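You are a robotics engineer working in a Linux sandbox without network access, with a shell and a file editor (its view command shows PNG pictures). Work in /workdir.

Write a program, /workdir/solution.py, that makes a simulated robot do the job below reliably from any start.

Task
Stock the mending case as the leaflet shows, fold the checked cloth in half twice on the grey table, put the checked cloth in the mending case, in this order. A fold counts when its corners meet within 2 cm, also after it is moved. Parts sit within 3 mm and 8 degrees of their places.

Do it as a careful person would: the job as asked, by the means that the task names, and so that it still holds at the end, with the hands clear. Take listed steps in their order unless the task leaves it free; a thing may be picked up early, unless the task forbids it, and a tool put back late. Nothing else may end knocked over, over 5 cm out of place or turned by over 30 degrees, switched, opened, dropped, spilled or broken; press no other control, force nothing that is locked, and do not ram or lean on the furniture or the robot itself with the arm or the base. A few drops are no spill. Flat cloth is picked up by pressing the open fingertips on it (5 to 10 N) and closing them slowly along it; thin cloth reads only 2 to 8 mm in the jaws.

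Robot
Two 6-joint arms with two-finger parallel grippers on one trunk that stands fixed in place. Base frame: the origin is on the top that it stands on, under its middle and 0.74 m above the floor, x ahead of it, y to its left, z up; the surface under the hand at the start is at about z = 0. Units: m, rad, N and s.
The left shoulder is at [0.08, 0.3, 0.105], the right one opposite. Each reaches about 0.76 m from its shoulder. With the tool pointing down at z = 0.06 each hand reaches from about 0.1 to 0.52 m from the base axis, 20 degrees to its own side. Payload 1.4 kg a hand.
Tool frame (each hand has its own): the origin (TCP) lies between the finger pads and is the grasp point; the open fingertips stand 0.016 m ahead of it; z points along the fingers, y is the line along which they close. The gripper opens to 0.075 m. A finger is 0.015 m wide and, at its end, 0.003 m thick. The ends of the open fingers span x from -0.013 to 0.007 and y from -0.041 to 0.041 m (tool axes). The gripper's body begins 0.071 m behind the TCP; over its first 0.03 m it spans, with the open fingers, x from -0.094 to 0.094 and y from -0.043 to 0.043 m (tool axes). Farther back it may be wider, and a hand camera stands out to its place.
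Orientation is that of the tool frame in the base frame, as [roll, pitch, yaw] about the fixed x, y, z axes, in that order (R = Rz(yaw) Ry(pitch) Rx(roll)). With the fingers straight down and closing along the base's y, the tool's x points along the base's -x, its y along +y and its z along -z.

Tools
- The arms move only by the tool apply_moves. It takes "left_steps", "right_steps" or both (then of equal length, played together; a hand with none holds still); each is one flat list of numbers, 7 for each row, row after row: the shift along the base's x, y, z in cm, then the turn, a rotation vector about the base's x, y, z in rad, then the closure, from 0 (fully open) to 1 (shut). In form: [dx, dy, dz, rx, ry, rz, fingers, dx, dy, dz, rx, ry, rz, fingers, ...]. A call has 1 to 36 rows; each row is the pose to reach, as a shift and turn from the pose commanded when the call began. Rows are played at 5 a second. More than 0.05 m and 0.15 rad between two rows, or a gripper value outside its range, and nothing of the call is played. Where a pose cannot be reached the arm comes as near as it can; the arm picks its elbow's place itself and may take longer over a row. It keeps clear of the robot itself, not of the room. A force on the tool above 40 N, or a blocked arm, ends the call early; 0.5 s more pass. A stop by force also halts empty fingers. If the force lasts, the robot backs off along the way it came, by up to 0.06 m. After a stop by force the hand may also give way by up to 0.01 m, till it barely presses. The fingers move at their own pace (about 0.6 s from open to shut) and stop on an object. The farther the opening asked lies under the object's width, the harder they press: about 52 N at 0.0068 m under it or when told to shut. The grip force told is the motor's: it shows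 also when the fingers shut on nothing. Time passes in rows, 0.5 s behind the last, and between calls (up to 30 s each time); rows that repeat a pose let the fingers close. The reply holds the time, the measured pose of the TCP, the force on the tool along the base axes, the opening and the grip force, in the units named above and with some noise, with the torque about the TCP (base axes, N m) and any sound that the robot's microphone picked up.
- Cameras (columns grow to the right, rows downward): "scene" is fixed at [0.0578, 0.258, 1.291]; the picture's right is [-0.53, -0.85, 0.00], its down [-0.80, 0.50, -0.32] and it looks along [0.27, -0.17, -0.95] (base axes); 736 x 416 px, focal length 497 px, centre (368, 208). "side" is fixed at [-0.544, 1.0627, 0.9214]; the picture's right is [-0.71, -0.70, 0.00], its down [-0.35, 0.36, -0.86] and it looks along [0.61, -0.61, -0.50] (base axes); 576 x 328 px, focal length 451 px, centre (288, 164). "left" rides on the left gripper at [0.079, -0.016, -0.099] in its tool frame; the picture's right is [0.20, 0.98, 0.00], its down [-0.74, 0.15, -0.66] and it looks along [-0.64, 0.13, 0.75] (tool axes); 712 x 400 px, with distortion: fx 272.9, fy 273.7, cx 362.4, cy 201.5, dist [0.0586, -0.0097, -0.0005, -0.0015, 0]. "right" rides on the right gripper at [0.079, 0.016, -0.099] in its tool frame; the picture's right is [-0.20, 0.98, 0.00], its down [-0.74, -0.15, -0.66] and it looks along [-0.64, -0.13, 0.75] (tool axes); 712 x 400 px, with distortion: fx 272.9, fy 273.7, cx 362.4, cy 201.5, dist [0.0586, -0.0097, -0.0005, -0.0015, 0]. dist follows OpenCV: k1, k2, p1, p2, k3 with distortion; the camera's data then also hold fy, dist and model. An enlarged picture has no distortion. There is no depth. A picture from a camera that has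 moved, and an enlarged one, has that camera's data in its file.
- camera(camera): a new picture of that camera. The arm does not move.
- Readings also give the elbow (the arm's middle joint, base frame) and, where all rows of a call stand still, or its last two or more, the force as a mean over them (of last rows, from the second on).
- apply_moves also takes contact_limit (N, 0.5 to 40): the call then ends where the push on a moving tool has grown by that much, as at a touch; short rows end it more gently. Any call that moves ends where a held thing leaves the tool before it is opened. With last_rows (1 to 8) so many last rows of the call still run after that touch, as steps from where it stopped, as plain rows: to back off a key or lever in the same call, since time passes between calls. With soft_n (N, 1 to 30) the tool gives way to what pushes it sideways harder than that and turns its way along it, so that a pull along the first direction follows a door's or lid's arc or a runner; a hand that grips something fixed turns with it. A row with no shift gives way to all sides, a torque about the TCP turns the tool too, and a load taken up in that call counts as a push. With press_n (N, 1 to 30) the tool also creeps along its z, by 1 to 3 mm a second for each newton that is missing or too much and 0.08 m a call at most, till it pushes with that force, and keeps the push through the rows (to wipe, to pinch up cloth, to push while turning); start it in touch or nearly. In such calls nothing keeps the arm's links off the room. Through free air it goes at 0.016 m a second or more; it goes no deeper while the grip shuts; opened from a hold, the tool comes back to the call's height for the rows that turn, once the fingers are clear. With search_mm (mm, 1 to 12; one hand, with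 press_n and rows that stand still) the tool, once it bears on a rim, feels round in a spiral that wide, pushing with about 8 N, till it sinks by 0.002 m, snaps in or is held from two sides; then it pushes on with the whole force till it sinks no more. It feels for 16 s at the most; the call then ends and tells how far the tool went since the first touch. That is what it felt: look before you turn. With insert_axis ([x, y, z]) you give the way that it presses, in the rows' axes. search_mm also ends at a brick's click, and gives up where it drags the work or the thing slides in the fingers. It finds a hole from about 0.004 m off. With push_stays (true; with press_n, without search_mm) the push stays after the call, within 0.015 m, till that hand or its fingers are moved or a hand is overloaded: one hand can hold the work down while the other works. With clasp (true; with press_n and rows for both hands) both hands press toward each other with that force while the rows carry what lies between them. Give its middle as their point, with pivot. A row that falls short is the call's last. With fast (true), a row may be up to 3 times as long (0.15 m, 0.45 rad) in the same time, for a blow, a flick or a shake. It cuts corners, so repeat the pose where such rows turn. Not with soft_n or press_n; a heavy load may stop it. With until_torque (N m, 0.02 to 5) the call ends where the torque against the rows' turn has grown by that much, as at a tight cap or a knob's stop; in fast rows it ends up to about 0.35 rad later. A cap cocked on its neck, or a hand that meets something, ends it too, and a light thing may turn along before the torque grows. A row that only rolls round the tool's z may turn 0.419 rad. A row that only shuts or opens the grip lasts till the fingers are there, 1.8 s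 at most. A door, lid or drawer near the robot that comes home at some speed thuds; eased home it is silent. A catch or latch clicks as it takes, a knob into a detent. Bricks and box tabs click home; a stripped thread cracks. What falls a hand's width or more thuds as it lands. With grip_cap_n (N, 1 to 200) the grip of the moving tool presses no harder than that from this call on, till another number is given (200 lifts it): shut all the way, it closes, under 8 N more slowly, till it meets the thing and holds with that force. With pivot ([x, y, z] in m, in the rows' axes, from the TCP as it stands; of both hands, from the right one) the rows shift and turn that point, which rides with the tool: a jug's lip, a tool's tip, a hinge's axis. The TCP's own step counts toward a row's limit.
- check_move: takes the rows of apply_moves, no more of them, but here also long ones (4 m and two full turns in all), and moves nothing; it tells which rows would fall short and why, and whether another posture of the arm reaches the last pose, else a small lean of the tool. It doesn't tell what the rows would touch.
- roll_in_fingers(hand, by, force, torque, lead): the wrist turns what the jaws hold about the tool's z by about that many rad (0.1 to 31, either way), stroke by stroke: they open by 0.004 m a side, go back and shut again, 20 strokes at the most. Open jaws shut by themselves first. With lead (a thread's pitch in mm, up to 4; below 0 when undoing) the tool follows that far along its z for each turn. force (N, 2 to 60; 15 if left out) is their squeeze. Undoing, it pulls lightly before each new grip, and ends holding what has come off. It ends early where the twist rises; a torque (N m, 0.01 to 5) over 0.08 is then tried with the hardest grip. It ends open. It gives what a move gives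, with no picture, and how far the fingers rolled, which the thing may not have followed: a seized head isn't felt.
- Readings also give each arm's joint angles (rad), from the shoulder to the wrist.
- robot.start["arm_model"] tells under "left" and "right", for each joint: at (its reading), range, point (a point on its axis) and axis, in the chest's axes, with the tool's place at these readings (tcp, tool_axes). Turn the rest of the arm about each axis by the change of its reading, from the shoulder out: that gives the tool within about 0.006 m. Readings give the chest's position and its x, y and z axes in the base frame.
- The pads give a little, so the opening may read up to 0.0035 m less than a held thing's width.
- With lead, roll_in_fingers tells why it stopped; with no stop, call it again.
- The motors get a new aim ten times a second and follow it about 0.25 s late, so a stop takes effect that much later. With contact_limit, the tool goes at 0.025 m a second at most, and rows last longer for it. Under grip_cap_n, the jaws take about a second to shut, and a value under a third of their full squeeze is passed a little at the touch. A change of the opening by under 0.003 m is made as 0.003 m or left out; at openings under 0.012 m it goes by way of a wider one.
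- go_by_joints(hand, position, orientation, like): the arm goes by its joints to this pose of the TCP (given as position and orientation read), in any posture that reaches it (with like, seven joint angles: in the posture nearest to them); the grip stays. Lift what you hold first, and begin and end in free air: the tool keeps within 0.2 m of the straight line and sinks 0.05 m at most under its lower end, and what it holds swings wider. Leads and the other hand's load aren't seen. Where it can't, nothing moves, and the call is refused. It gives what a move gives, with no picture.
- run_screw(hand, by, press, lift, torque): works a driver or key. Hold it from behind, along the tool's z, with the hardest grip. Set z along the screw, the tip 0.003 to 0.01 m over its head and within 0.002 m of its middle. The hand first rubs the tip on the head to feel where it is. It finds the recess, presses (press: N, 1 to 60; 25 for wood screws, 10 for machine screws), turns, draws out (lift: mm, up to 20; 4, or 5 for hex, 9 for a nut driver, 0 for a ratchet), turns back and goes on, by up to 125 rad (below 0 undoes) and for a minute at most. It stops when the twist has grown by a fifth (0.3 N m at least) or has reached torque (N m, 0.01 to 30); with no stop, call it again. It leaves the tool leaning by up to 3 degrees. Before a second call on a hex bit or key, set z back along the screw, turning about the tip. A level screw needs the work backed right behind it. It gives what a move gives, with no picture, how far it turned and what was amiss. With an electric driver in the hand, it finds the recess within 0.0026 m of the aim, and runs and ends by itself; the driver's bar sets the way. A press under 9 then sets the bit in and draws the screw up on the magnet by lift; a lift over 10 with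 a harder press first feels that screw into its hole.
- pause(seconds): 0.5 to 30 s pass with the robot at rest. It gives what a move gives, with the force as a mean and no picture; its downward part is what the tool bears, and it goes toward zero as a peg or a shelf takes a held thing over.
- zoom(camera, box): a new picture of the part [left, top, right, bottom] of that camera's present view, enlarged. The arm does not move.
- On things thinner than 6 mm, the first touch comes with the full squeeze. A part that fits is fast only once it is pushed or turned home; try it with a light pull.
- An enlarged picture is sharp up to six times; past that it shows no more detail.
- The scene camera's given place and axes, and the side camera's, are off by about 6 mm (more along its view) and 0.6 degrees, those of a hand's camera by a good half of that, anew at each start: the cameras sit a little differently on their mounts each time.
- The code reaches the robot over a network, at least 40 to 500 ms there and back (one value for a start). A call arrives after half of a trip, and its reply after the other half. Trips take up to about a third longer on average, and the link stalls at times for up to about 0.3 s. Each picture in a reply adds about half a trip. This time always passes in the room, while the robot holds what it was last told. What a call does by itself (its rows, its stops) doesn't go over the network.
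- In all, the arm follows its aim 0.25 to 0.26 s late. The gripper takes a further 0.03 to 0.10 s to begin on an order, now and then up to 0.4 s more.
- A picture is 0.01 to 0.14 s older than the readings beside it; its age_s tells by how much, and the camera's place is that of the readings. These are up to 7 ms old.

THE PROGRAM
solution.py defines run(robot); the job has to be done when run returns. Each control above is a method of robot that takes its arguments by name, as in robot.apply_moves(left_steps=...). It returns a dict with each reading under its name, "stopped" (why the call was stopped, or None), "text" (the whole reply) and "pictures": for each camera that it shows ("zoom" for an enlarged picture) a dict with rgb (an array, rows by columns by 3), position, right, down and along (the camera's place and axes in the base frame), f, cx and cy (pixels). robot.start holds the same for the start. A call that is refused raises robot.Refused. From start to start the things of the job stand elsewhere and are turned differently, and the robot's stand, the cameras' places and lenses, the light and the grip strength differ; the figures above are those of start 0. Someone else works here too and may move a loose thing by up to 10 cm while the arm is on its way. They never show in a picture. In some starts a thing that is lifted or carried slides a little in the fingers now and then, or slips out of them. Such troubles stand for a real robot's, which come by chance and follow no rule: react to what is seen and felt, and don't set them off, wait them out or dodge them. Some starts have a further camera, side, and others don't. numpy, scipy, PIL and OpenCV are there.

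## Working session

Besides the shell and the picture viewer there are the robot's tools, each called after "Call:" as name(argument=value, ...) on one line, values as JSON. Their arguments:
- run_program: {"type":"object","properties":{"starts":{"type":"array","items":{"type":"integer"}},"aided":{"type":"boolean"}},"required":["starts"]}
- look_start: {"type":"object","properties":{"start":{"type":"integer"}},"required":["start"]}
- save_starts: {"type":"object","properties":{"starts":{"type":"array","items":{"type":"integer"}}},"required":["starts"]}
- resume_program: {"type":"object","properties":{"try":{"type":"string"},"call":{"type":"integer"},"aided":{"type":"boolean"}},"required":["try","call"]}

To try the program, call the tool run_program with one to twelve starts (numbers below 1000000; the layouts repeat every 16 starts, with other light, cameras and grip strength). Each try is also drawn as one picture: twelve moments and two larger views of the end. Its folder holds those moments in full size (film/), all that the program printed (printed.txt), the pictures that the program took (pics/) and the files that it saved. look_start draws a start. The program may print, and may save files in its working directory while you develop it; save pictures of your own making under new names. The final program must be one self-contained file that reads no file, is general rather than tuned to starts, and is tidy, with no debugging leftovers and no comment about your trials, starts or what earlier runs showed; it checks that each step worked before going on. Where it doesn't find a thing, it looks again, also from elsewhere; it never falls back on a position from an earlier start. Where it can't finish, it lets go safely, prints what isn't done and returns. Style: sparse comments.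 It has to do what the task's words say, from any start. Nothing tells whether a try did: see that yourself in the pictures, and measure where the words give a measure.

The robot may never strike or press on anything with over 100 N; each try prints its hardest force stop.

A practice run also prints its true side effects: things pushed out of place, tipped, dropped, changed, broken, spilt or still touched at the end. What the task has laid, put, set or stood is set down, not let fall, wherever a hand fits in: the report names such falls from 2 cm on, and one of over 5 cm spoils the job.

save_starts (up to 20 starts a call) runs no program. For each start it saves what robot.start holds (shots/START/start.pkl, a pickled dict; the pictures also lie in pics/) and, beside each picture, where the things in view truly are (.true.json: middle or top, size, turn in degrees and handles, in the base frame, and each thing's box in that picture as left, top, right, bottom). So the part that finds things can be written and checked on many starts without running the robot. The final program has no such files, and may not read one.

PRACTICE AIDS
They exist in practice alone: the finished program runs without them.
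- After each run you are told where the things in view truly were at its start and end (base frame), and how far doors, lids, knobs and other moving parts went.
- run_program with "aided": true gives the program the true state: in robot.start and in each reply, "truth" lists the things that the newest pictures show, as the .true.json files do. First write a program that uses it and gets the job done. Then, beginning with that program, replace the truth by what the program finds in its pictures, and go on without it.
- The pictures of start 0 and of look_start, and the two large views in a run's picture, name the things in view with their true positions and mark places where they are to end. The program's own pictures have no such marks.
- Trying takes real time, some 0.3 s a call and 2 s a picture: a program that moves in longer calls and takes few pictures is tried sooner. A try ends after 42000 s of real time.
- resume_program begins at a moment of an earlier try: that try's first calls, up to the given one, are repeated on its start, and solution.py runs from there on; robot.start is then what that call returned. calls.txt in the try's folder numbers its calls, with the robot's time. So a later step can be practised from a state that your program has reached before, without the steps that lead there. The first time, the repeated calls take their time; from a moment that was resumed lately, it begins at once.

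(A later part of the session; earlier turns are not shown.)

```bash
cd /workdir; cat > an1.py <<'E'
from ba1 import *
log=pickle.load(open('runs/004_start1/log.pkl','rb'))
def jac(h,q):
    p,R=fk(h,q); J=[]
    for d in np.eye(6)*1e-6:
        p2,R2=fk(h,q+d); J.append(np.r_[p2-p,rotvec(R2@R.T)]/1e-6)
    return np.array(J).T
E=[];T=[];prev=None
np.set_printoptions(precision=1)
for tag,r,x in log:
    if tag!='move': continue
    qc=ik('right',x['p'],x['R']); q=canon('right',r['right_joint angles'])
    tau=jac('right',q).T@np.r_[r['right_contact_force'],r['right_torque']]
    E.append(qc-q);T.append(tau)
    if prev is not None and len(E)<22: print(np.round((qc-prev)*1000).astype(int),(qc-q)*1000,np.round(tau*100).astype(int))
    prev=qc
E=np.array(E);T=np.array(T)
for j in range(6):
    a=np.polyfit(E[:,j],T[:,j],1); print(j,a[0],a[1],np.std(T[:,j]-np.polyval(a,E[:,j])))
E
python3 an1.py
```

```text
[ 443 -234  178 -142  105  386] [  4.3 -14.5   8.5  -7.7  15.7   6.6] [ -3  -3 -49 -33   5  -9]
[-128   27 -111  145   20  233] [-2.3  5.9 -9.1 11.   9.6  8.3] [ 8  7 65 40 -1 -9]
[ 153  160  -43  -32  -37 -363] [  7.8   6.6 -13.8  -7.5  -8.2  -1.4] [-15   9  67  52  14   3]
[-381   26   63  -63  -55 -402] [ -2.7   6.5   7.3 -12.1 -12.4  -9.8] [ 19 -22 -76 -36  -9   8]
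[265  -3 -89  83 -55 216] [  9.    7.1 -18.9  13.2  -6.9  11.1] [ 0 22 76 27 11 -8]
[149 -50  39 -35 131 572] [  7.8 -10.3   3.4  -3.4  10.1  11. ] [   5  -12 -117  -73  -14   10]
[-501 -101  111  -74  -88 -636] [ -5.9 -10.1   9.2 -13.3 -14.6  -8.3] [ 17 -20 -87 -40 -14   8]
[ -49  120  -57   34  -67 -314] [-5.7  3.  -5.7 10.7 -9.  -9.4] [ 3 23 90 41 -3  7]
[187 117 -61  33 171 677] [  1.4  12.1 -14.6  16.3  10.    0.9] [-11  20 116  64   7 -17]
[ 197 -316  138  -71  -98 -104] [  8.  -13.5  15.1 -12.3  -6.9  -3.6] [-12  -7 -43 -19   2   6]
[-311   87 -122  127  -18   -8] [ -2.9   5.9 -14.1  13.7 -10.9  -6.2] [-1 12 93 48  7 -2]
[ 178   71  111 -125  148 -568] [ 6.   4.6  6.1 -3.8 15.2 -5.4] [-32 -23  27  62  21  -2]
[-153 -315  156  -22 -137 1546] [-0.  -6.7  5.4 -6.6 -7.   2.2] [-16 -25 -94 -49  11  -1]
[ 106 -336  -39  137  134  -20] [ 10.2  -5.2 -11.3  11.2  16.8   2.8] [-15  22  58   3  17  -1]
[-118  524  -49 -188   20 -748] [ -1.7  10.8 -13.1 -12.6  11.5  -7. ] [ 18  22  88  57 -34   8]
[  321   -99    87    58  -108 -1480] [  1.7  -8.2   5.8  10.4 -10.1 -11.7] [ -3   2 -16 -21   8  -3]
[-159  185 -259  121  -45 1599] [ -8.5  -4.3  -8.2   9.6 -13.1   9. ] [ 4 37 72 -1 20 -7]
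[-149 -181  188 -150   89   -1] [ -8.  -18.2  11.6  -9.3   4.   -1.6] [  6  -6 -93 -64 -17  11]
[  423  -517   332  -124  -209 -1631] [ 3.3 -4.3  6.6 13.5 -9.2 -7.9] [  -5  -32 -120  -62    4   -3]
[-480  687 -461  226  101  536] [ -9.   10.3 -14.2   8.8   7.5   4.6] [-13  27 130  70  -2   1]
0 -13.024627823042815 0.001588696336445405 0.14165355855053743
1 14.032383813815319 0.03876823519968186 0.22083188468623957
2 -69.79102314704458 -0.10473233303199743 0.5362262629664007
3 12.484780369991796 -0.06938445114455839 0.46554300707774526
4 2.048021678187289 -0.01990220026489486 0.15429197022621788
5 -3.4698386401943875 0.012159453564224588 0.0742665884774156
```

```bash
cd /workdir; cat > src/dev.py <<'E'
import pickle,time
class Dev:
    def __init__(s,robot):
        s.robot=robot; s.log=[]; s.r=robot.start; s.rec('start',robot.start); s.f=open('log.txt','w'); s.n=0
        s.cmd={h:s.pose(h) for h in BASE}; s.g={h:float(s.r[h+'_finger_gap']<.02) for h in BASE}
        s.cams={n:s.call('camera',camera=n)['pictures'][n] for n in ('scene','side')}
    def say(s,*a): print(s.n,*a,file=s.f,flush=True)
    def rec(s,tag,r,**k):
        r=dict(r); r['pictures']={n:{a:b for a,b in p.items() if a!='rgb'} for n,p in r['pictures'].items()}
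        s.log.append((tag,r,k))
    def save(s): pickle.dump(s.log,open('log.pkl','wb'))
    def call(s,name,**k):
        r=getattr(s.robot,name)(**k); s.n+=1; s.rec(name,r,cmd=dict(s.cmd),**k)
        if 'right_position' in r: s.r=r
        return r
    def pose(s,h): return np.array(s.r[h+'_position']),Ro.from_euler('xyz',s.r[h+'_orientation']).as_matrix()
    def go(s,h,p,R):
        s.cmd[h]=(np.array(p,float),R); s.call('go_by_joints',hand=h,position=[float(x) for x in p],orientation=Ro.from_matrix(R).as_euler('xyz').tolist()); s.show([h])
    def show(s,hs):
        for h in hs:
            p,R=s.pose(h); s.say(h[0],s.r['clock'],s.r['stopped'] or '',np.round(p*1000,1),'err',np.round((p-s.cmd[h][0])*1000,1),np.round(np.degrees(rotvec(R@s.cmd[h][1].T)),1),'F',s.r[h+'_contact_force'],'gap',s.r[h+'_finger_gap'],s.r[h+'_finger_force'])
    def play(s,paths,**k):
        n=len(next(iter(paths.values())))
        for a in range(0,n,36):
            args={}
            for h,path in paths.items():
                p0,R0=s.cmd[h]
                args[h+'_steps']=[float(x) for p,R,g in path[a:a+36] for x in (*(100*(p-p0)),*rotvec(R@R0.T),g)]
                p,R,g=path[a:a+36][-1]; s.cmd[h]=(p,R); s.g[h]=g
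            s.call('apply_moves',**args,**k); s.show(paths)
            if s.r['stopped']:
                for h in paths: s.cmd[h]=(s.pose(h)[0],s.cmd[h][1])
                break
    def move(s,goals,step=.03,n=None,**k):
        G={h:(np.array(p,float) if p is not None else s.cmd[h][0],R if R is not None else s.cmd[h][1],s.g[h] if g is None else g) for h,(p,R,g) in goals.items()}
        n=n or int(max(max(np.linalg.norm(p-s.cmd[h][0])/step,np.linalg.norm(rotvec(R@s.cmd[h][1].T))/.12) for h,(p,R,g) in G.items()))+1
        s.play({h:[(s.cmd[h][0]+(p-s.cmd[h][0])*t,rot(rotvec(R@s.cmd[h][1].T)*t)@s.cmd[h][1],s.g[h]+(g-s.g[h])*t) for t in np.arange(1,n+1)/n] for h,(p,R,g) in G.items()},**k)
    def zoom(s,name,P,size):
        p=s.cams[name]; d=np.array(P)-p['position']; z=d@p['along']; u=p['cx']+p['f']*(d@p['right'])/z; v=p['cy']+p['f']*(d@p['down'])/z
        H,W=p['rgb'].shape[:2]; b=min(p['f']*size/z/2,H/2); a=b*W/H; u=np.clip(u,a,W-a); v=np.clip(v,b,H-b)
        return s.call('zoom',camera=name,box=[int(u-a),int(v-b),int(u+a),int(v+b)])
def run(robot):
    d=Dev(robot)
    try: main(d)
    finally: d.save()
E
cat > src/e2.py <<'E'
def main(d):
    def cloth(r):
        t=[t for t in r['truth'] if t['name']=='checked cloth']
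        d.say({k:v for k,v in t[0].items() if k not in('name','box')} if t else None); return t[0] if t else None
    c=cloth(d.robot.start); C=np.array(c['corners']); mid=C.mean(0)
    def look():
        cloth(d.zoom('scene',mid,.5)); d.zoom('side',mid+[0,0,.05],.35)
    fl,nl,nr,fr=C
    u=(fl+fr-nl-nr); u/=np.linalg.norm(u); v=np.array([-u[1],u[0],0]); yaw=np.arctan2(u[1],u[0])
    Z=np.array([0,0,1.])
    A={'left':fl-u*.03-v*.03,'right':fr-u*.03+v*.03}; B={'left':nl+u*.03-v*.03,'right':nr+u*.03+v*.03}
    R={'left':tool(yaw-PI/2),'right':tool(yaw+PI/2)}
    for h in BASE: d.go(h,A[h]+Z*.1,R[h])
    d.move({h:(A[h]+Z*.04,None,.3) for h in BASE})
    look()
    for h in BASE:
        d.move({h:(A[h]-Z*.005,None,None)},step=.005,contact_limit=6)
        d.say(d.r['text'][:300])
        d.move({h:(None,None,None)},n=6,press_n=7)
        d.call('camera',camera=h)
        d.move({h:(None,None,1)},n=12,press_n=7)
        d.say(d.r['text'][:200],d.r['text'][-400:])
        d.call('camera',camera=h); d.zoom('side',A[h],.15)
    d.move({h:(d.cmd[h][0]+Z*.05-u*.02,None,None) for h in BASE},step=.015)
    look()
    for h in BASE: d.call('camera',camera=h)
    d.move({h:((A[h]+B[h])/2+Z*.12,None,None) for h in BASE},step=.015)
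    look()
    d.move({h:(B[h]+Z*.035,None,None) for h in BASE},step=.015)
    look()
    for h in BASE: d.call('camera',camera=h)
    d.move({h:(None,None,.6) for h in BASE},n=5)
    d.move({h:(B[h]+Z*.12,None,None) for h in BASE},step=.015)
    d.move({h:(BASE[h]+[.3,0,.015],tool(0),None) for h in BASE})
    look()
    h='right'
    for ax in np.eye(3):
        for s in [1]*8+[-1]*10: d.move({h:(d.cmd[h][0]+ax*s*.001,None,None)})
    d.call('pause',seconds=2); d.show([h])
E
cat src/kin.py src/dev.py src/e2.py > solution.py
```

```text
(no output)
```

Call:
run_program(starts=[4], aided=true)

```text
start 4: the program ran to its end; ended at 97 s after 92 calls; force stops 0; side effects: none; picture: runs/005_start4/film.png
truly, at the start (base frame, m): cotton spool middle [0.238, -0.55, 0.017], turned -22.0 degrees; cotton spool middle [0.297, -0.564, 0.017], turned -26.0 degrees; cotton spool middle [0.179, -0.671, 0.017], turned -90.0 degrees; cotton spool middle [0.074, -0.525, 0.017], turned -172.0 degrees; cotton spool middle [0.421, -0.557, 0.017], turned 168.0 degrees; pin pot middle [0.36, -0.617, 0.013], turned -133.0 degrees; thimble middle [0.366, -0.712, 0.011], turned -142.0 degrees; needle tube middle [0.007, -0.447, 0.031], turned -57.0 degrees; tape measure middle [0.113, -0.59, 0.008], turned 7.0 degrees; checked cloth middle [0.284, -0.082, 0.001], its own corners [[0.092, 0.068, 0.002], [0.136, -0.263, 0.001], [0.466, -0.226, 0.001], [0.423, 0.105, 0.001]], 100% lying open; grey table top [0.298, -0.17, 0.0], turned -90.0 degrees; mending case top [0.391, -0.392, 0.005], turned -90.0 degrees; mending case middle [0.348, -0.392, 0.017], turned -90.0 degrees; mending kit leaflet middle [0.611, -0.083, 0.143], turned -89.0 degrees
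truly, at the end (base frame, m): cotton spool middle [0.238, -0.55, 0.017], turned -22.0 degrees; cotton spool middle [0.297, -0.564, 0.017], turned -26.0 degrees; cotton spool middle [0.179, -0.671, 0.017], turned -90.0 degrees; cotton spool middle [0.074, -0.525, 0.017], turned -172.0 degrees; cotton spool middle [0.421, -0.557, 0.017], turned 168.0 degrees; pin pot middle [0.36, -0.617, 0.013], turned -133.0 degrees; thimble middle [0.366, -0.712, 0.011], turned -142.0 degrees; needle tube middle [0.007, -0.447, 0.031], turned -57.0 degrees; tape measure middle [0.113, -0.59, 0.008], turned 7.0 degrees; checked cloth middle [0.235, -0.058, 0.004], its own corners [[0.088, 0.07, 0.002], [0.177, -0.251, 0.001], [0.396, -0.083, 0.001], [0.155, 0.076, 0.01]], 59% lying open; grey table top [0.298, -0.17, 0.0], turned -90.0 degrees; mending case top [0.391, -0.392, 0.005], turned -90.0 degrees; mending case middle [0.348, -0.392, 0.017], turned -90.0 degrees; mending kit leaflet middle [0.611, -0.083, 0.143], turned -89.0 degrees
```

```bash
cd /workdir; d=$(ls -d runs/* | tail -1); cut -c1-420 $d/log.txt | grep -v '^left_\|^right_\|^chest'; ls $d/pics/*.png | xargs -n1 basename | tr '\n' ' '
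```

```text
2 {'centre': [0.284, -0.082, 0.001], 'corners': [[0.423, 0.105, 0.001], [0.092, 0.068, 0.002], [0.136, -0.263, 0.001], [0.466, -0.226, 0.001]], 'top_z': 0.002, 'own_corners': [[0.092, 0.068, 0.002], [0.136, -0.263, 0.001], [0.466, -0.226, 0.001], [0.423, 0.105, 0.001]], 'lies_open': 1.0}
3 l 1.8  [397.4  66.7 102.8] err [ 0.9 -5.1  1.8] [-1.3 -0.9  0. ] F [-3.8, 2.5, -1.8] gap 0.0749 0.1
4 r 3.8  [ 432.  -198.7  101.7] err [-0.8  0.8  0.7] [ 0.6 -0.3  0.7] F [-6.3, -1.9, -1.9] gap 0.0749 0.1
5 l 5.0  [394.1  70.4  42.5] err [-2.4 -1.4  1.5] [-0.3  0.3  0.1] F [1.6, -1.9, 1.3] gap 0.0521 0.0
5 r 5.0  [ 433.4 -197.9   46.5] err [0.6 1.6 5.5] [ 0.6 -0.3  0.3] F [1.7, 0.0, 2.3] gap 0.0521 0.0
6 {'centre': [0.284, -0.082, 0.001], 'corners': [[0.423, 0.105, 0.001], [0.092, 0.068, 0.002], [0.136, -0.263, 0.001], [0.466, -0.226, 0.001]], 'top_z': 0.002, 'own_corners': [[0.092, 0.068, 0.002], [0.136, -0.263, 0.001], [0.466, -0.226, 0.001], [0.423, 0.105, 0.001]], 'lies_open': 1.0}
8 l 7.9 stopped in row 8 (left hand): the force on the tool changed by as much as was asked; the commanded pose now lies on the row's line, as far along as the tool got [394.6  69.   21.7] err [-1.9 -2.8 25.7] [-0.8 -0.4  0.1] F [-0.4, -1.1, 2.4] gap 0.0521 0.0
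8 clock: 7.9
9 l 9.8  [395.2  68.2  20.6] err [ 0.6 -0.8 -1.1] [-1.  -0.6  0.1] F [2.5, -3.7, 7.1] gap 0.0521 0.1
11 l 18.1  [400.9  68.3  19.5] err [ 6.3 -0.7 -2.2] [-1.  -2.5  0.1] F [1.6, -2.0, 8.6] gap 0.0023 14.9
11 clock: 18.1
left joints allow a turn about the tool's z of: [1.222, -2.967]
14 r 21.3 stopped in row 10 (right hand): the force on the tool changed by as much as was asked; the commanded pose now lies on the row's line, as far along as the tool got [ 434.1 -197.5   17.5] err [ 1.3  2.  21.5] [ 0.8 -0.7  0.4] F [0.2, 0.0, 1.1] gap 0.0521 0.0
14 clock: 21.3
15 r 23.1  [ 434.  -197.6   16.9] err [-0.1 -0.1 -0.6] [ 0.7 -0.6  0.4] F [1.9, 0.4, 6.6] gap 0.0521 0.3
17 r 27.8  [ 433.  -198.6   14.2] err [-1.1 -1.1 -3.3] [ 0.1 -0.9  0.3] F [0.6, 0.7, 10.0] gap 0.0 41.3
17 clock: 27.8
 mean force: [-0.34, 0.94, 8.58]
right joints allow a turn about the tool's z of: [3.491, -0.698]
20 l 29.8  [382.8  68.3  60.6] err [  8.1   1.5 -11.1] [-0.3 -2.  -0.1] F [-1.9, 1.7, -2.1] gap 0.0023 13.7
20 r 29.8  [ 415.6 -202.6   41. ] err [  1.4  -2.9 -26.5] [-0.1 -0.   0.5] F [0.7, 0.5, -1.7] gap 0.0 41.7
21 {'centre': [0.309, -0.069, 0.005], 'corners': [[0.408, 0.095, 0.037], [0.121, 0.075, 0.002], [0.173, -0.255, 0.001], [0.499, -0.192, 0.001]], 'top_z': 0.05, 'own_corners': [[0.121, 0.075, 0.002], [0.173, -0.255, 0.001], [0.499, -0.192, 0.001], [0.408, 0.095, 0.037]], 'lies_open': 0.93}
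25 l 33.4  [269.   52.1 115.7] err [ 8.2 -4.6 -5.8] [-1.5 -2.3 -0. ] F [1.6, -1.0, 0.1] gap 0.0023 13.4
25 r 33.4  [ 304.5 -215.7   99.3] err [  6.8  -1.  -21.7] [ 0.5 -1.1  0.6] F [3.3, 1.4, 0.2] gap 0.0 41.4
26 {'centre': [0.28, -0.068, 0.016], 'corners': [[0.31, 0.092, 0.007], [0.121, 0.075, 0.002], [0.174, -0.255, 0.001], [0.456, -0.123, 0.001]], 'top_z': 0.105, 'own_corners': [[0.121, 0.075, 0.002], [0.174, -0.255, 0.001], [0.456, -0.123, 0.001], [0.296, 0.079, 0.091]], 'lies_open': 0.7}
28 l 36.8  [132.6  40.3  35.1] err [ 7.4 -1.2 -1.9] [-0.4 -1.9 -0.1] F [1.2, -2.1, 0.8] gap 0.0023 14.1
28 r 36.8  [ 163.7 -230.6   17.4] err [  1.2  -0.8 -18.6] [0.3 0.1 0.7] F [1.9, 0.6, 1.7] gap 0.0 42.1
29 {'centre': [0.236, -0.058, 0.004], 'corners': [[0.25, 0.104, 0.001], [0.089, 0.07, 0.002], [0.177, -0.252, 0.001], [0.337, -0.211, 0.015]], 'top_z': 0.031, 'own_corners': [[0.089, 0.07, 0.002], [0.177, -0.252, 0.001], [0.397, -0.085, 0.001], [0.164, 0.073, 0.011]], 'lies_open': 0.6}
33 l 40.9  [132.4  41.2  34.3] err [ 7.2 -0.3 -2.7] [-0.3 -2.3 -0.2] F [1.5, -2.1, -0.4] gap 0.03 0.0
33 r 40.9  [ 167.7 -229.8   17.1] err [  5.2   0.  -18.9] [ 0.3 -1.3  0.7] F [1.7, 0.7, 4.4] gap 0.0297 0.1
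34 l 42.8  [131.8  40.  111.9] err [  6.6  -1.5 -10.1] [-0.  -2.2 -0.3] F [0.3, -1.4, -2.1] gap 0.03 0.0
34 r 42.8  [ 164.5 -233.3   95.9] err [  2.   -3.5 -25.1] [-0.4 -0.7  0.8] F [0.8, -0.6, -2.6] gap 0.03 0.0
35 l 46.5  [366.3 298.6 118. ] err [ 6.3 -1.4 -2. ] [ 2.8 -2.1 -0.4] F [-5.9, -0.7, -2.9] gap 0.03 0.1
35 r 46.5  [ 357.2 -301.    98.3] err [ -2.8  -1.  -21.7] [-1.  -0.5  1.2] F [-3.9, -0.2, -1.4] gap 0.03 0.1
36 {'centre': [0.235, -0.058, 0.004], 'corners': [[0.249, 0.104, 0.001], [0.088, 0.07, 0.002], [0.177, -0.251, 0.001], [0.336, -0.21, 0.014]], 'top_z': 0.031, 'own_corners': [[0.088, 0.07, 0.002], [0.177, -0.251, 0.001], [0.396, -0.083, 0.001], [0.155, 0.076, 0.01]], 'lies_open': 0.59}
38 r 47.8  [ 359.  -300.7   98.5] err [ -2.   -0.7 -21.5] [-1.  -0.7  1.2] F [-3.8, -0.8, -1.6] gap 0.03 0.1
39 r 48.8  [ 359.7 -301.1   98.8] err [ -2.3  -1.1 -21.2] [-0.9 -0.8  1. ] F [-2.5, 0.6, -1.0] gap 0.03 0.1
40 r 49.7  [ 360.8 -301.3   98.2] err [ -2.2  -1.3 -21.8] [-0.9 -0.7  0.9] F [-2.7, 0.7, -1.0] gap 0.03 0.0
41 r 50.6  [ 362.7 -301.2   98.4] err [ -1.3  -1.2 -21.6] [-0.9 -0.8  0.8] F [-2.7, 0.2, -0.9] gap 0.03 0.1
42 r 51.4  [ 362.8 -301.3   98.4] err [ -2.2  -1.3 -21.6] [-0.9 -0.8  0.8] F [-2.2, 0.5, -2.0] gap 0.03 0.1
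43 r 52.3  [ 364.8 -301.    98.5] err [ -1.2  -1.  -21.5] [-0.9 -0.9  0.8] F [-3.5, 0.0, -1.7] gap 0.03 0.1
44 r 53.2  [ 365.1 -301.4   97.4] err [ -1.9  -1.4 -22.6] [-0.9 -0.8  0.8] F [-2.8, 0.0, -1.9] gap 0.03 0.0
45 r 54.0  [ 367.4 -301.    97.9] err [ -0.6  -1.  -22.1] [-0.9 -0.9  0.8] F [-2.6, 0.0, -1.0] gap 0.03 0.3
46 r 54.9  [ 367.4 -301.    97.9] err [  0.4  -1.  -22.1] [-0.9 -0.9  0.8] F [-1.8, -0.1, -0.5] gap 0.03 0.1
47 r 55.8  [ 367.3 -301.1   97.9] err [  1.3  -1.1 -22.1] [-0.9 -1.   0.7] F [1.2, 1.0, -0.3] gap 0.03 0.0
48 r 56.7  [ 367.  -301.1   97.9] err [  2.   -1.1 -22.1] [-0.9 -0.9  0.7] F [-0.6, 0.5, 0.7] gap 0.03 0.1
49 r 57.6  [ 367.  -301.    97.9] err [  3.   -1.  -22.1] [-0.9 -0.9  0.7] F [0.8, 0.5, 0.5] gap 0.03 0.0
50 r 58.4  [ 366.5 -300.8   97.8] err [  3.5  -0.8 -22.2] [-0.9 -0.9  0.8] F [2.8, 0.3, -0.2] gap 0.03 0.1
51 r 59.3  [ 365.6 -301.    96.8] err [  3.6  -1.  -23.2] [-0.9 -0.6  0.7] F [3.0, 0.9, 0.5] gap 0.03 0.0
52 r 60.1  [ 364.7 -301.1   96.2] err [  3.7  -1.1 -23.8] [-0.9 -0.5  0.7] F [3.4, -0.1, 0.4] gap 0.03 0.1
53 r 61.0  [ 362.6 -301.4   95.4] err [  2.6  -1.4 -24.6] [-0.9 -0.2  0.7] F [2.0, 0.4, 0.4] gap 0.03 0.1
54 r 61.9  [ 361.4 -301.6   95.9] err [  2.4  -1.6 -24.1] [-0.9 -0.3  0.7] F [3.1, 0.6, 0.3] gap 0.03 0.0
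55 r 62.8  [ 360.1 -301.4   95.2] err [  2.1  -1.4 -24.8] [-0.9 -0.1  0.7] F [3.4, 0.1, 0.6] gap 0.03 0.1
56 r 63.6  [ 360.  -301.    95.7] err [  2.   -2.  -24.3] [-0.9 -0.1  0.7] F [2.2, -0.1, -1.0] gap 0.03 0.1
57 r 64.5  [ 359.8 -300.4   95.8] err [  1.8  -2.4 -24.2] [-0.9 -0.1  0.6] F [2.2, 0.2, 0.4] gap 0.03 0.1
58 r 65.4  [ 359.9 -300.    95.7] err [  1.9  -3.  -24.3] [-0.9 -0.2  0.6] F [1.9, -0.3, 0.1] gap 0.03 0.0
59 r 66.3  [ 359.8 -299.3   95.8] err [  1.8  -3.3 -24.2] [-0.9 -0.1  0.5] F [2.0, -0.2, 1.3] gap 0.03 0.0
60 r 67.1  [ 359.9 -297.8   95.7] err [  1.9  -2.8 -24.3] [-0.9 -0.2  0.5] F [2.1, 0.1, 1.0] gap 0.03 0.0
61 r 68.0  [ 359.9 -297.8   95.7] err [  1.9  -3.8 -24.3] [-0.9 -0.2  0.5] F [3.3, -0.7, 0.6] gap 0.03 0.0
62 r 68.9  [ 359.9 -295.9   95.7] err [  1.9  -2.9 -24.3] [-0.9 -0.2  0.5] F [1.4, -0.7, 0.1] gap 0.03 0.2
63 r 69.8  [ 359.9 -295.5   95.7] err [  1.9  -3.5 -24.3] [-0.9 -0.2  0.5] F [1.7, 0.1, 0.7] gap 0.03 0.0
64 r 70.6  [ 359.9 -295.6   95.7] err [  1.9  -2.6 -24.3] [-0.9 -0.2  0.5] F [1.0, 0.2, 0.4] gap 0.03 0.0
65 r 71.6  [ 359.8 -296.1   95.8] err [  1.8  -2.1 -24.2] [-0.9 -0.2  0.4] F [2.3, -0.5, -1.2] gap 0.03 0.1
66 r 72.5  [ 359.7 -297.    95.9] err [  1.7  -2.  -24.1] [-0.9 -0.2  0.3] F [2.0, 0.3, 0.0] gap 0.03 0.0
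67 r 73.4  [ 359.5 -297.3   95.7] err [  1.5  -1.3 -24.3] [-0.9 -0.1  0.2] F [3.1, 0.5, 0.8] gap 0.03 0.1
68 r 74.3  [ 359.6 -297.7   95.6] err [  1.6  -0.7 -24.4] [-0.9 -0.1  0.1] F [3.3, 0.0, 0.5] gap 0.03 0.1
69 r 75.1  [ 359.6 -298.3   95.3] err [  1.6  -0.3 -24.7] [-0.9 -0.1  0.1] F [3.3, 0.6, 1.4] gap 0.03 0.0
70 r 76.0  [ 359.5 -299.    95.5] err [  1.5   0.  -24.5] [-0.9 -0.1 -0. ] F [2.7, -0.5, 0.8] gap 0.03 0.2
71 r 76.9  [ 359.5 -300.7   95.6] err [  1.5  -0.7 -24.4] [-0.9 -0.1 -0. ] F [2.9, 1.0, 0.7] gap 0.03 0.0
72 r 77.8  [ 359.4 -301.1   95.6] err [  1.4  -0.1 -24.4] [-0.9 -0.1 -0. ] F [2.7, 1.4, 1.1] gap 0.03 0.0
73 r 78.7  [ 359.5 -302.9   95.7] err [  1.5  -0.9 -24.3] [-0.9 -0.1 -0.1] F [2.1, 0.8, 0.0] gap 0.03 0.0
74 r 79.5  [ 359.5 -302.9   95.7] err [  1.5  -0.9 -25.3] [-0.9 -0.1 -0.1] F [1.0, 0.7, -1.1] gap 0.03 0.0
75 r 80.4  [ 359.4 -302.9   95.7] err [  1.4  -0.9 -26.3] [-0.9 -0.1 -0.1] F [1.4, 0.4, -1.2] gap 0.03 0.0
76 r 81.3  [ 359.1 -302.8   95.8] err [  1.1  -0.8 -27.2] [-0.9  0.  -0.1] F [1.2, 1.5, -0.2] gap 0.03 0.1
77 r 82.2  [ 358.6 -302.7   96. ] err [  0.6  -0.7 -28. ] [-0.9  0.1 -0.1] F [0.6, 0.4, -1.5] gap 0.03 0.1
78 r 83.0  [ 357.6 -302.9   96.7] err [ -0.4  -0.9 -28.3] [-0.9  0.3  0. ] F [-0.7, 1.6, -2.5] gap 0.03 0.0
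79 r 83.9  [ 357.7 -302.8   98.4] err [ -0.3  -0.8 -27.6] [-0.9  0.3  0. ] F [-0.7, 0.4, -1.0] gap 0.03 0.1
80 r 84.8  [ 357.8 -302.8   98.3] err [ -0.2  -0.8 -28.7] [-0.9  0.3  0. ] F [1.1, -0.5, -0.7] gap 0.03 0.0
81 r 85.6  [ 357.3 -302.6   99.7] err [ -0.7  -0.6 -28.3] [-0.9  0.4  0. ] F [-0.2, -0.2, -1.8] gap 0.03 0.0
82 r 86.6  [ 357.4 -302.7   99.6] err [ -0.6  -0.7 -27.4] [-0.9  0.4  0. ] F [-1.2, -0.2, -1.8] gap 0.03 0.0
83 r 87.5  [ 357.5 -302.6   99.6] err [ -0.5  -0.6 -26.4] [-0.9  0.4  0. ] F [1.9, -0.1, 0.3] gap 0.03 0.1
84 r 88.4  [ 357.5 -302.6   99.5] err [ -0.5  -0.6 -25.5] [-0.9  0.4  0. ] F [0.9, 0.6, -0.5] gap 0.03 0.1
85 r 89.3  [ 357.5 -302.6   99.5] err [ -0.5  -0.6 -24.5] [-0.9  0.4  0. ] F [1.5, 0.5, 0.4] gap 0.03 0.1
86 r 90.1  [ 357.5 -302.6   99.5] err [ -0.5  -0.6 -23.5] [-0.9  0.4  0. ] F [2.3, 1.6, 0.5] gap 0.03 0.0
87 r 91.0  [ 357.4 -302.6   99.2] err [ -0.6  -0.6 -22.8] [-0.9  0.4  0. ] F [2.8, 0.2, 1.6] gap 0.03 0.0
88 r 91.9  [ 356.7 -303.    97.6] err [ -1.3  -1.  -23.4] [-0.9  0.6  0. ] F [4.0, -0.1, 0.8] gap 0.03 0.1
89 r 92.8  [ 357.1 -302.9   97.4] err [ -0.9  -0.9 -22.6] [-0.9  0.5  0. ] F [1.9, -0.1, 0.0] gap 0.03 0.2
90 r 93.7  [ 357.4 -302.9   96.8] err [ -0.6  -0.9 -22.2] [-0.9  0.4  0. ] F [3.0, -0.5, 1.1] gap 0.03 0.0
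91 r 94.5  [ 357.6 -303.5   95.6] err [ -0.4  -1.5 -22.4] [-0.9  0.3  0. ] F [2.3, 0.4, 1.2] gap 0.03 0.0
92 r 97.2  [ 357.6 -303.5   95.6] err [ -0.4  -1.5 -22.4] [-0.9  0.3  0. ] F [2.5, 0.4, -0.1] gap 0.03 0.2
000_left.png 000_right.png 000_scene.png 000_side.png 001_scene.png 002_side.png 006_zoom.png 008_zoom.png 011_left.png 014_left.png 015_zoom.png 019_right.png 021_right.png 022_zoom.png 025_zoom.png 026_zoom.png 027_left.png 028_right.png 031_zoom.png 032_zoom.png 034_zoom.png 035_zoom.png 036_left.png 037_right.png 043_zoom.png 044_zoom.png 
```

```bash
cd /workdir; p=runs/005_start4/pics; python3 mont.py v/a.png 3 560 $p/{008_zoom,011_left,014_left,015_zoom,019_right,021_right,022_zoom,026_zoom,027_left,032_zoom,035_zoom,043_zoom}.png; python3 -c "
import pickle
L=pickle.load(open('runs/005_start4/log.pkl','rb'))
for i in (8,9,11,17):
    print(i,[l for l in L[i][1]['text'].split('\n') if not l.startswith(('left_','right_','chest'))],[k for k in L[i][1] if k not in L[0][1]])
"
```

```text
8 ['clock: 7.9', "left joints allow a turn about the tool's z of: [1.222, -2.967]", "stopped in row 8 (left hand): the force on the tool changed by as much as was asked; the commanded pose now lies on the row's line, as far along as the tool got"] ["left joints allow a turn about the tool's z of", 'stopped in row 8 (left hand)']
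9 ['clock: 9.8', "left joints allow a turn about the tool's z of: [1.222, -2.967]"] ['left_mean force', 'right_mean force', "left joints allow a turn about the tool's z of"]
11 ['clock: 18.1', "left joints allow a turn about the tool's z of: [1.222, -2.967]"] ['left_mean force', 'right_mean force', "left joints allow a turn about the tool's z of"]
17 ['clock: 27.8', "right joints allow a turn about the tool's z of: [3.491, -0.698]"] ['left_mean force', 'right_mean force', "right joints allow a turn about the tool's z of"]
```

View /workdir/v/a.png

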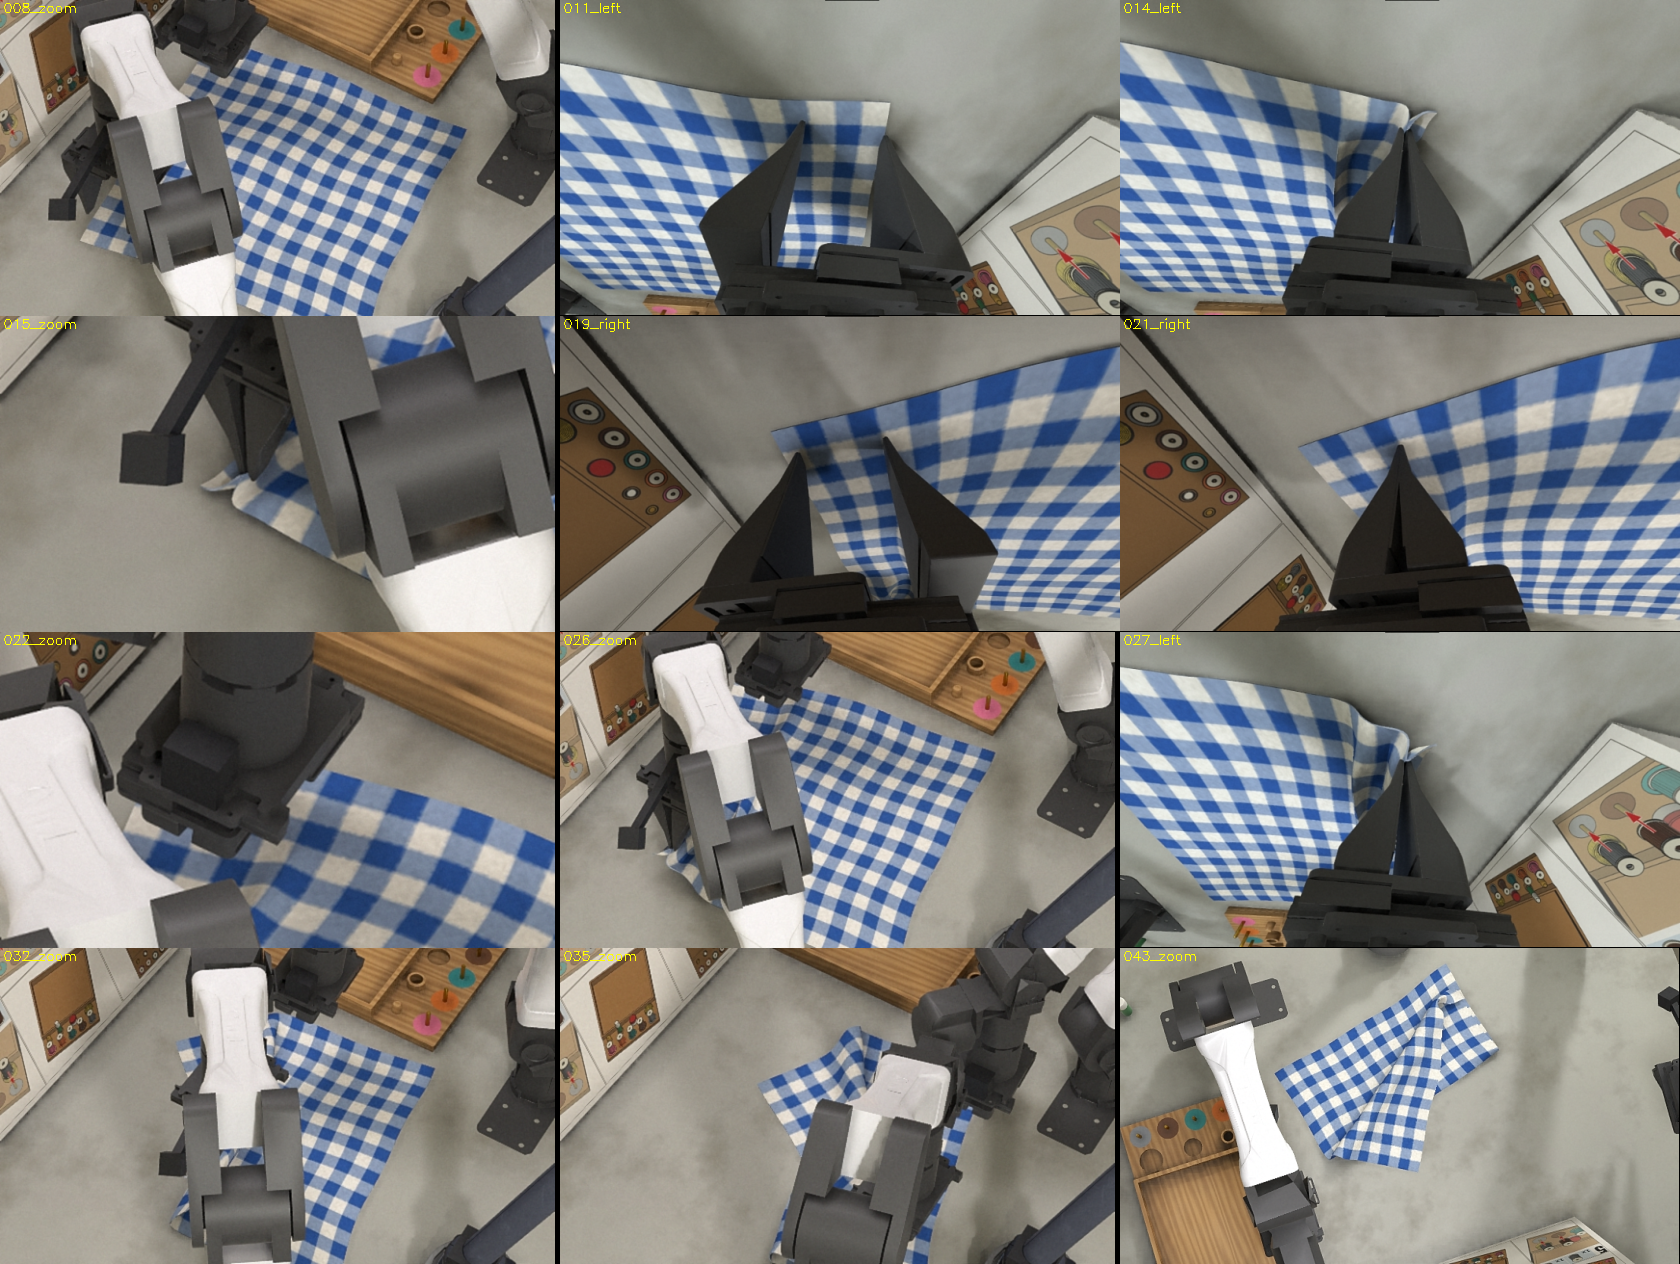

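```bash
cd /workdir; cat > src/e3.py <<'E'
def main(d):
    T=d.robot.start['truth']; h='right'
    sc=d.cams['scene']['position']
    d.go('left',[.25,.35,.13],tool(0.2,.1))
    def jm(h,p,R,g=None):
        q0=ik(h,*d.cmd[h]); q1=ik(h,np.array(p),R); n=int(abs(q1-q0).sum()/.11)+2
        d.play({h:[(*fk(h,q0+(q1-q0)*t),d.g[h] if g is None else g) for t in np.arange(1,n+1)/n]})
    P=np.array([.42,.25,.3]); w=sc-P; w/=np.linalg.norm(w); z=np.array([1,-.3,0.]); z-=w*(z@w); z/=np.linalg.norm(z)
    for R,g in ((np.array([-w,np.cross(z,-w),z]).T,0),(np.array([-w,np.cross(z,-w),z]).T,1),(np.array([np.cross(w,z),w,z]).T,1),(np.array([np.cross(-w,z),-w,z]).T,0)):
        if ok('left',P,R):
            jm('left',P,R,g); d.zoom('scene',P-z*.04,.16); d.zoom('scene',P-z*.12,.36); d.call('camera',camera='left')
    jm('left',[.25,.35,.13],tool(0.2,.1))
    d.go(h,*d.cmd[h])
    for t in sorted([t for t in T if 'centre' in t and t['name'][:3] in('cot','pin','thi','nee','tap')],key=lambda t:t['centre'][0]):
        c=np.array(t['centre']); a=np.arctan2(c[1]+.3,c[0]-.06)
        for back,tilt,z in ((0.0,0,.09),(.06,.4,.10)):
            p=np.array([c[0]-back*np.cos(a),c[1]-back*np.sin(a),z]); R=tool(a,tilt)
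            if not ok(h,p,R) or np.hypot(*(p+R@[.08,0,-.1]-BASE[h])[:2])<.1: continue
            jm(h,p,R); pic=d.call('camera',camera=h)['pictures'][h]; d.cams[h]=pic
            d.say(t['name'],c); d.zoom(h,c,.07)
E
cat src/kin.py src/dev.py src/e3.py > solution.py
```

```text
(no output)
```

Call:
run_program(starts=[2,9,8], aided=true)

```text
start 2: the program ran to its end; ended at 78 s after 58 calls; force stops 0; side effects: none; picture: runs/006_start2/film.png
truly, at the start (base frame, m): cotton spool middle [0.306, -0.59, 0.017], turned 42.0 degrees; cotton spool middle [0.118, -0.582, 0.017], turned -128.0 degrees; cotton spool middle [0.396, -0.587, 0.017], turned -150.0 degrees; cotton spool middle [-0.015, -0.398, 0.017], turned 23.0 degrees; cotton spool middle [0.114, -0.524, 0.017], turned 66.0 degrees; pin pot middle [0.403, -0.642, 0.013], turned 72.0 degrees; thimble middle [0.24, -0.616, 0.011], turned 137.0 degrees; needle tube middle [0.537, -0.478, 0.031], turned -17.0 degrees; tape measure middle [0.127, -0.659, 0.008], turned 171.0 degrees; checked cloth middle [0.277, -0.04, 0.001], its own corners [[0.059, 0.07, 0.002], [0.166, -0.246, 0.001], [0.483, -0.146, 0.001], [0.377, 0.17, 0.001]], 100% lying open; grey table top [0.298, -0.17, 0.0], turned -90.0 degrees; mending case top [0.391, -0.392, 0.005], turned -90.0 degrees; mending case middle [0.348, -0.392, 0.017], turned -90.0 degrees; mending kit leaflet middle [0.613, -0.023, 0.143], turned -88.0 degrees
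truly, at the end (base frame, m): cotton spool middle [0.351, -0.66, 0.017], turned 44.0 degrees; cotton spool middle [0.118, -0.582, 0.017], turned -128.0 degrees; cotton spool middle [0.396, -0.587, 0.017], turned -150.0 degrees; cotton spool middle [-0.015, -0.398, 0.017], turned 23.0 degrees; cotton spool middle [0.114, -0.524, 0.017], turned 66.0 degrees; pin pot middle [0.403, -0.642, 0.013], turned 72.0 degrees; thimble middle [0.24, -0.616, 0.011], turned 137.0 degrees; needle tube middle [0.537, -0.478, 0.031], turned -17.0 degrees; tape measure middle [0.127, -0.659, 0.008], turned 171.0 degrees; checked cloth middle [0.277, -0.04, 0.001], its own corners [[0.059, 0.07, 0.002], [0.166, -0.246, 0.001], [0.483, -0.146, 0.001], [0.377, 0.17, 0.001]], 100% lying open; grey table top [0.298, -0.17, 0.0], turned -90.0 degrees; mending case top [0.391, -0.392, 0.005], turned -90.0 degrees; mending case middle [0.348, -0.392, 0.017], turned -90.0 degrees

start 9: the program ran to its end; ended at 93 s after 55 calls; force stops 0; side effects: none; picture: runs/006_start9/film.png
truly, at the start (base frame, m): cotton spool middle [0.367, -0.557, 0.017], turned -92.0 degrees; cotton spool middle [0.422, -0.606, 0.017], turned 103.0 degrees; cotton spool middle [0.454, -0.67, 0.017], turned 170.0 degrees; cotton spool middle [0.14, -0.508, 0.017], turned 2.0 degrees; cotton spool middle [0.188, -0.489, 0.017], turned 12.0 degrees; pin pot middle [0.661, -0.443, 0.013], turned 84.0 degrees; thimble middle [0.395, -0.515, 0.011], turned 91.0 degrees; needle tube middle [0.45, -0.559, 0.031], turned -173.0 degrees; tape measure middle [0.298, -0.525, 0.008], turned -175.0 degrees; checked cloth middle [0.336, 0.042, 0.001], its own corners [[0.105, 0.118, 0.002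], [0.256, -0.179, 0.001], [0.555, -0.034, 0.001], [0.404, 0.264, 0.001]], 100% lying open; grey table top [0.348, -0.12, 0.0], turned -90.0 degrees; mending case top [0.441, -0.342, 0.005], turned -90.0 degrees; mending kit leaflet middle [0.66, 0.069, 0.143], turned -92.0 degrees; mending case middle [0.398, -0.342, 0.017], turned -90.0 degrees
truly, at the end (base frame, m): cotton spool middle [0.367, -0.557, 0.017], turned -92.0 degrees; cotton spool middle [0.422, -0.606, 0.017], turned 103.0 degrees; cotton spool middle [0.454, -0.67, 0.017], turned 170.0 degrees; cotton spool middle [0.188, -0.489, 0.017], turned 12.0 degrees; pin pot middle [0.661, -0.443, 0.013], turned 84.0 degrees; thimble middle [0.395, -0.515, 0.011], turned 91.0 degrees; needle tube middle [0.45, -0.559, 0.031], turned -173.0 degrees; tape measure middle [0.298, -0.525, 0.008], turned -175.0 degrees; checked cloth middle [0.336, 0.042, 0.001], its own corners [[0.105, 0.118, 0.002], [0.256, -0.179, 0.001], [0.555, -0.034, 0.001], [0.404, 0.264, 0.001]], 100% lying open; grey table top [0.348, -0.12, 0.0], turned -90.0 degrees; mending case top [0.441, -0.342, 0.005], turned -90.0 degrees; mending case middle [0.398, -0.342, 0.017], turned -90.0 degrees

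start 8: the program ran to its end; ended at 100 s after 55 calls; force stops 0; side effects: none; picture: runs/006_start8/film.png
truly, at the start (base frame, m): cotton spool middle [0.224, -0.436, 0.017], turned 161.0 degrees; cotton spool middle [0.141, -0.548, 0.017], turned 29.0 degrees; cotton spool middle [0.245, -0.538, 0.017], turned 99.0 degrees; cotton spool middle [0.599, -0.375, 0.017], turned 159.0 degrees; cotton spool middle [0.349, -0.529, 0.017], turned -36.0 degrees; pin pot middle [0.399, -0.422, 0.013], turned 82.0 degrees; thimble middle [0.494, -0.403, 0.011], turned -43.0 degrees; needle tube middle [0.197, -0.478, 0.031], turned 24.0 degrees; tape measure middle [0.031, -0.447, 0.008], turned 172.0 degrees; checked cloth middle [0.335, 0.129, 0.001], its own corners [[0.145, 0.28, 0.002], [0.186, -0.051, 0.001], [0.516, -0.016, 0.001], [0.475, 0.315, 0.001]], 100% lying open; grey table top [0.298, -0.02, 0.0], turned -90.0 degrees; mending case top [0.391, -0.242, 0.005], turned -90.0 degrees; mending kit leaflet middle [0.611, 0.156, 0.143], turned -86.0 degrees; mending case middle [0.348, -0.242, 0.017], turned -90.0 degrees
truly, at the end (base frame, m): cotton spool middle [0.224, -0.436, 0.017], turned 161.0 degrees; cotton spool middle [0.153, -0.491, 0.017], turned 28.0 degrees; cotton spool middle [0.245, -0.538, 0.017], turned 99.0 degrees; cotton spool middle [0.599, -0.375, 0.017], turned 159.0 degrees; cotton spool middle [0.349, -0.529, 0.017], turned -36.0 degrees; pin pot middle [0.399, -0.422, 0.013], turned 82.0 degrees; thimble middle [0.494, -0.403, 0.011], turned -43.0 degrees; needle tube middle [0.197, -0.478, 0.031], turned 24.0 degrees; tape measure middle [0.031, -0.447, 0.008], turned 172.0 degrees; checked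 cloth middle [0.335, 0.129, 0.001], its own corners [[0.145, 0.28, 0.002], [0.186, -0.051, 0.001], [0.516, -0.016, 0.001], [0.475, 0.315, 0.001]], 100% lying open; grey table top [0.298, -0.02, 0.0], turned -90.0 degrees; mending case top [0.391, -0.242, 0.005], turned -90.0 degrees; mending case middle [0.348, -0.242, 0.017], turned -90.0 degrees; mending kit leaflet middle [0.611, 0.156, 0.143], turned -86.0 degrees
```

```bash
cd /workdir; ls runs; d=$(ls -d runs/*start2); ls $d/pics/*.png | xargs -n1 basename | tr '\n' ' '; fs=($(ls $d/pics/*zoom.png)); python3 mont.py v/a.png 2 736 ${fs[0]} ${fs[1]} ${fs[2]} ${fs[5]} ${fs[4]} ${fs[6]};  d=$(ls -d runs/*start9); fs=($(ls $d/pics/*zoom.png)); python3 mont.py v/b.png 4 420 ${fs[@]:8:16}
```

```text
002_start1
004_start1
005_start4
006_start2
006_start8
006_start9
000_left.png 000_right.png 000_scene.png 000_side.png 001_scene.png 002_side.png 006_zoom.png 007_zoom.png 008_left.png 010_zoom.png 011_zoom.png 012_left.png 015_zoom.png 016_zoom.png 017_left.png 021_zoom.png 022_zoom.png 023_left.png 028_right.png 029_zoom.png 032_right.png 033_zoom.png 035_right.png 036_zoom.png 039_right.png 040_zoom.png 042_right.png 043_zoom.png 046_right.png 047_zoom.png 049_right.png 050_zoom.png 053_right.png 054_zoom.png 056_right.png 057_zoom.png 060_right.png 061_zoom.png 063_right.png 064_zoom.png 066_right.png 067_zoom.png 
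```

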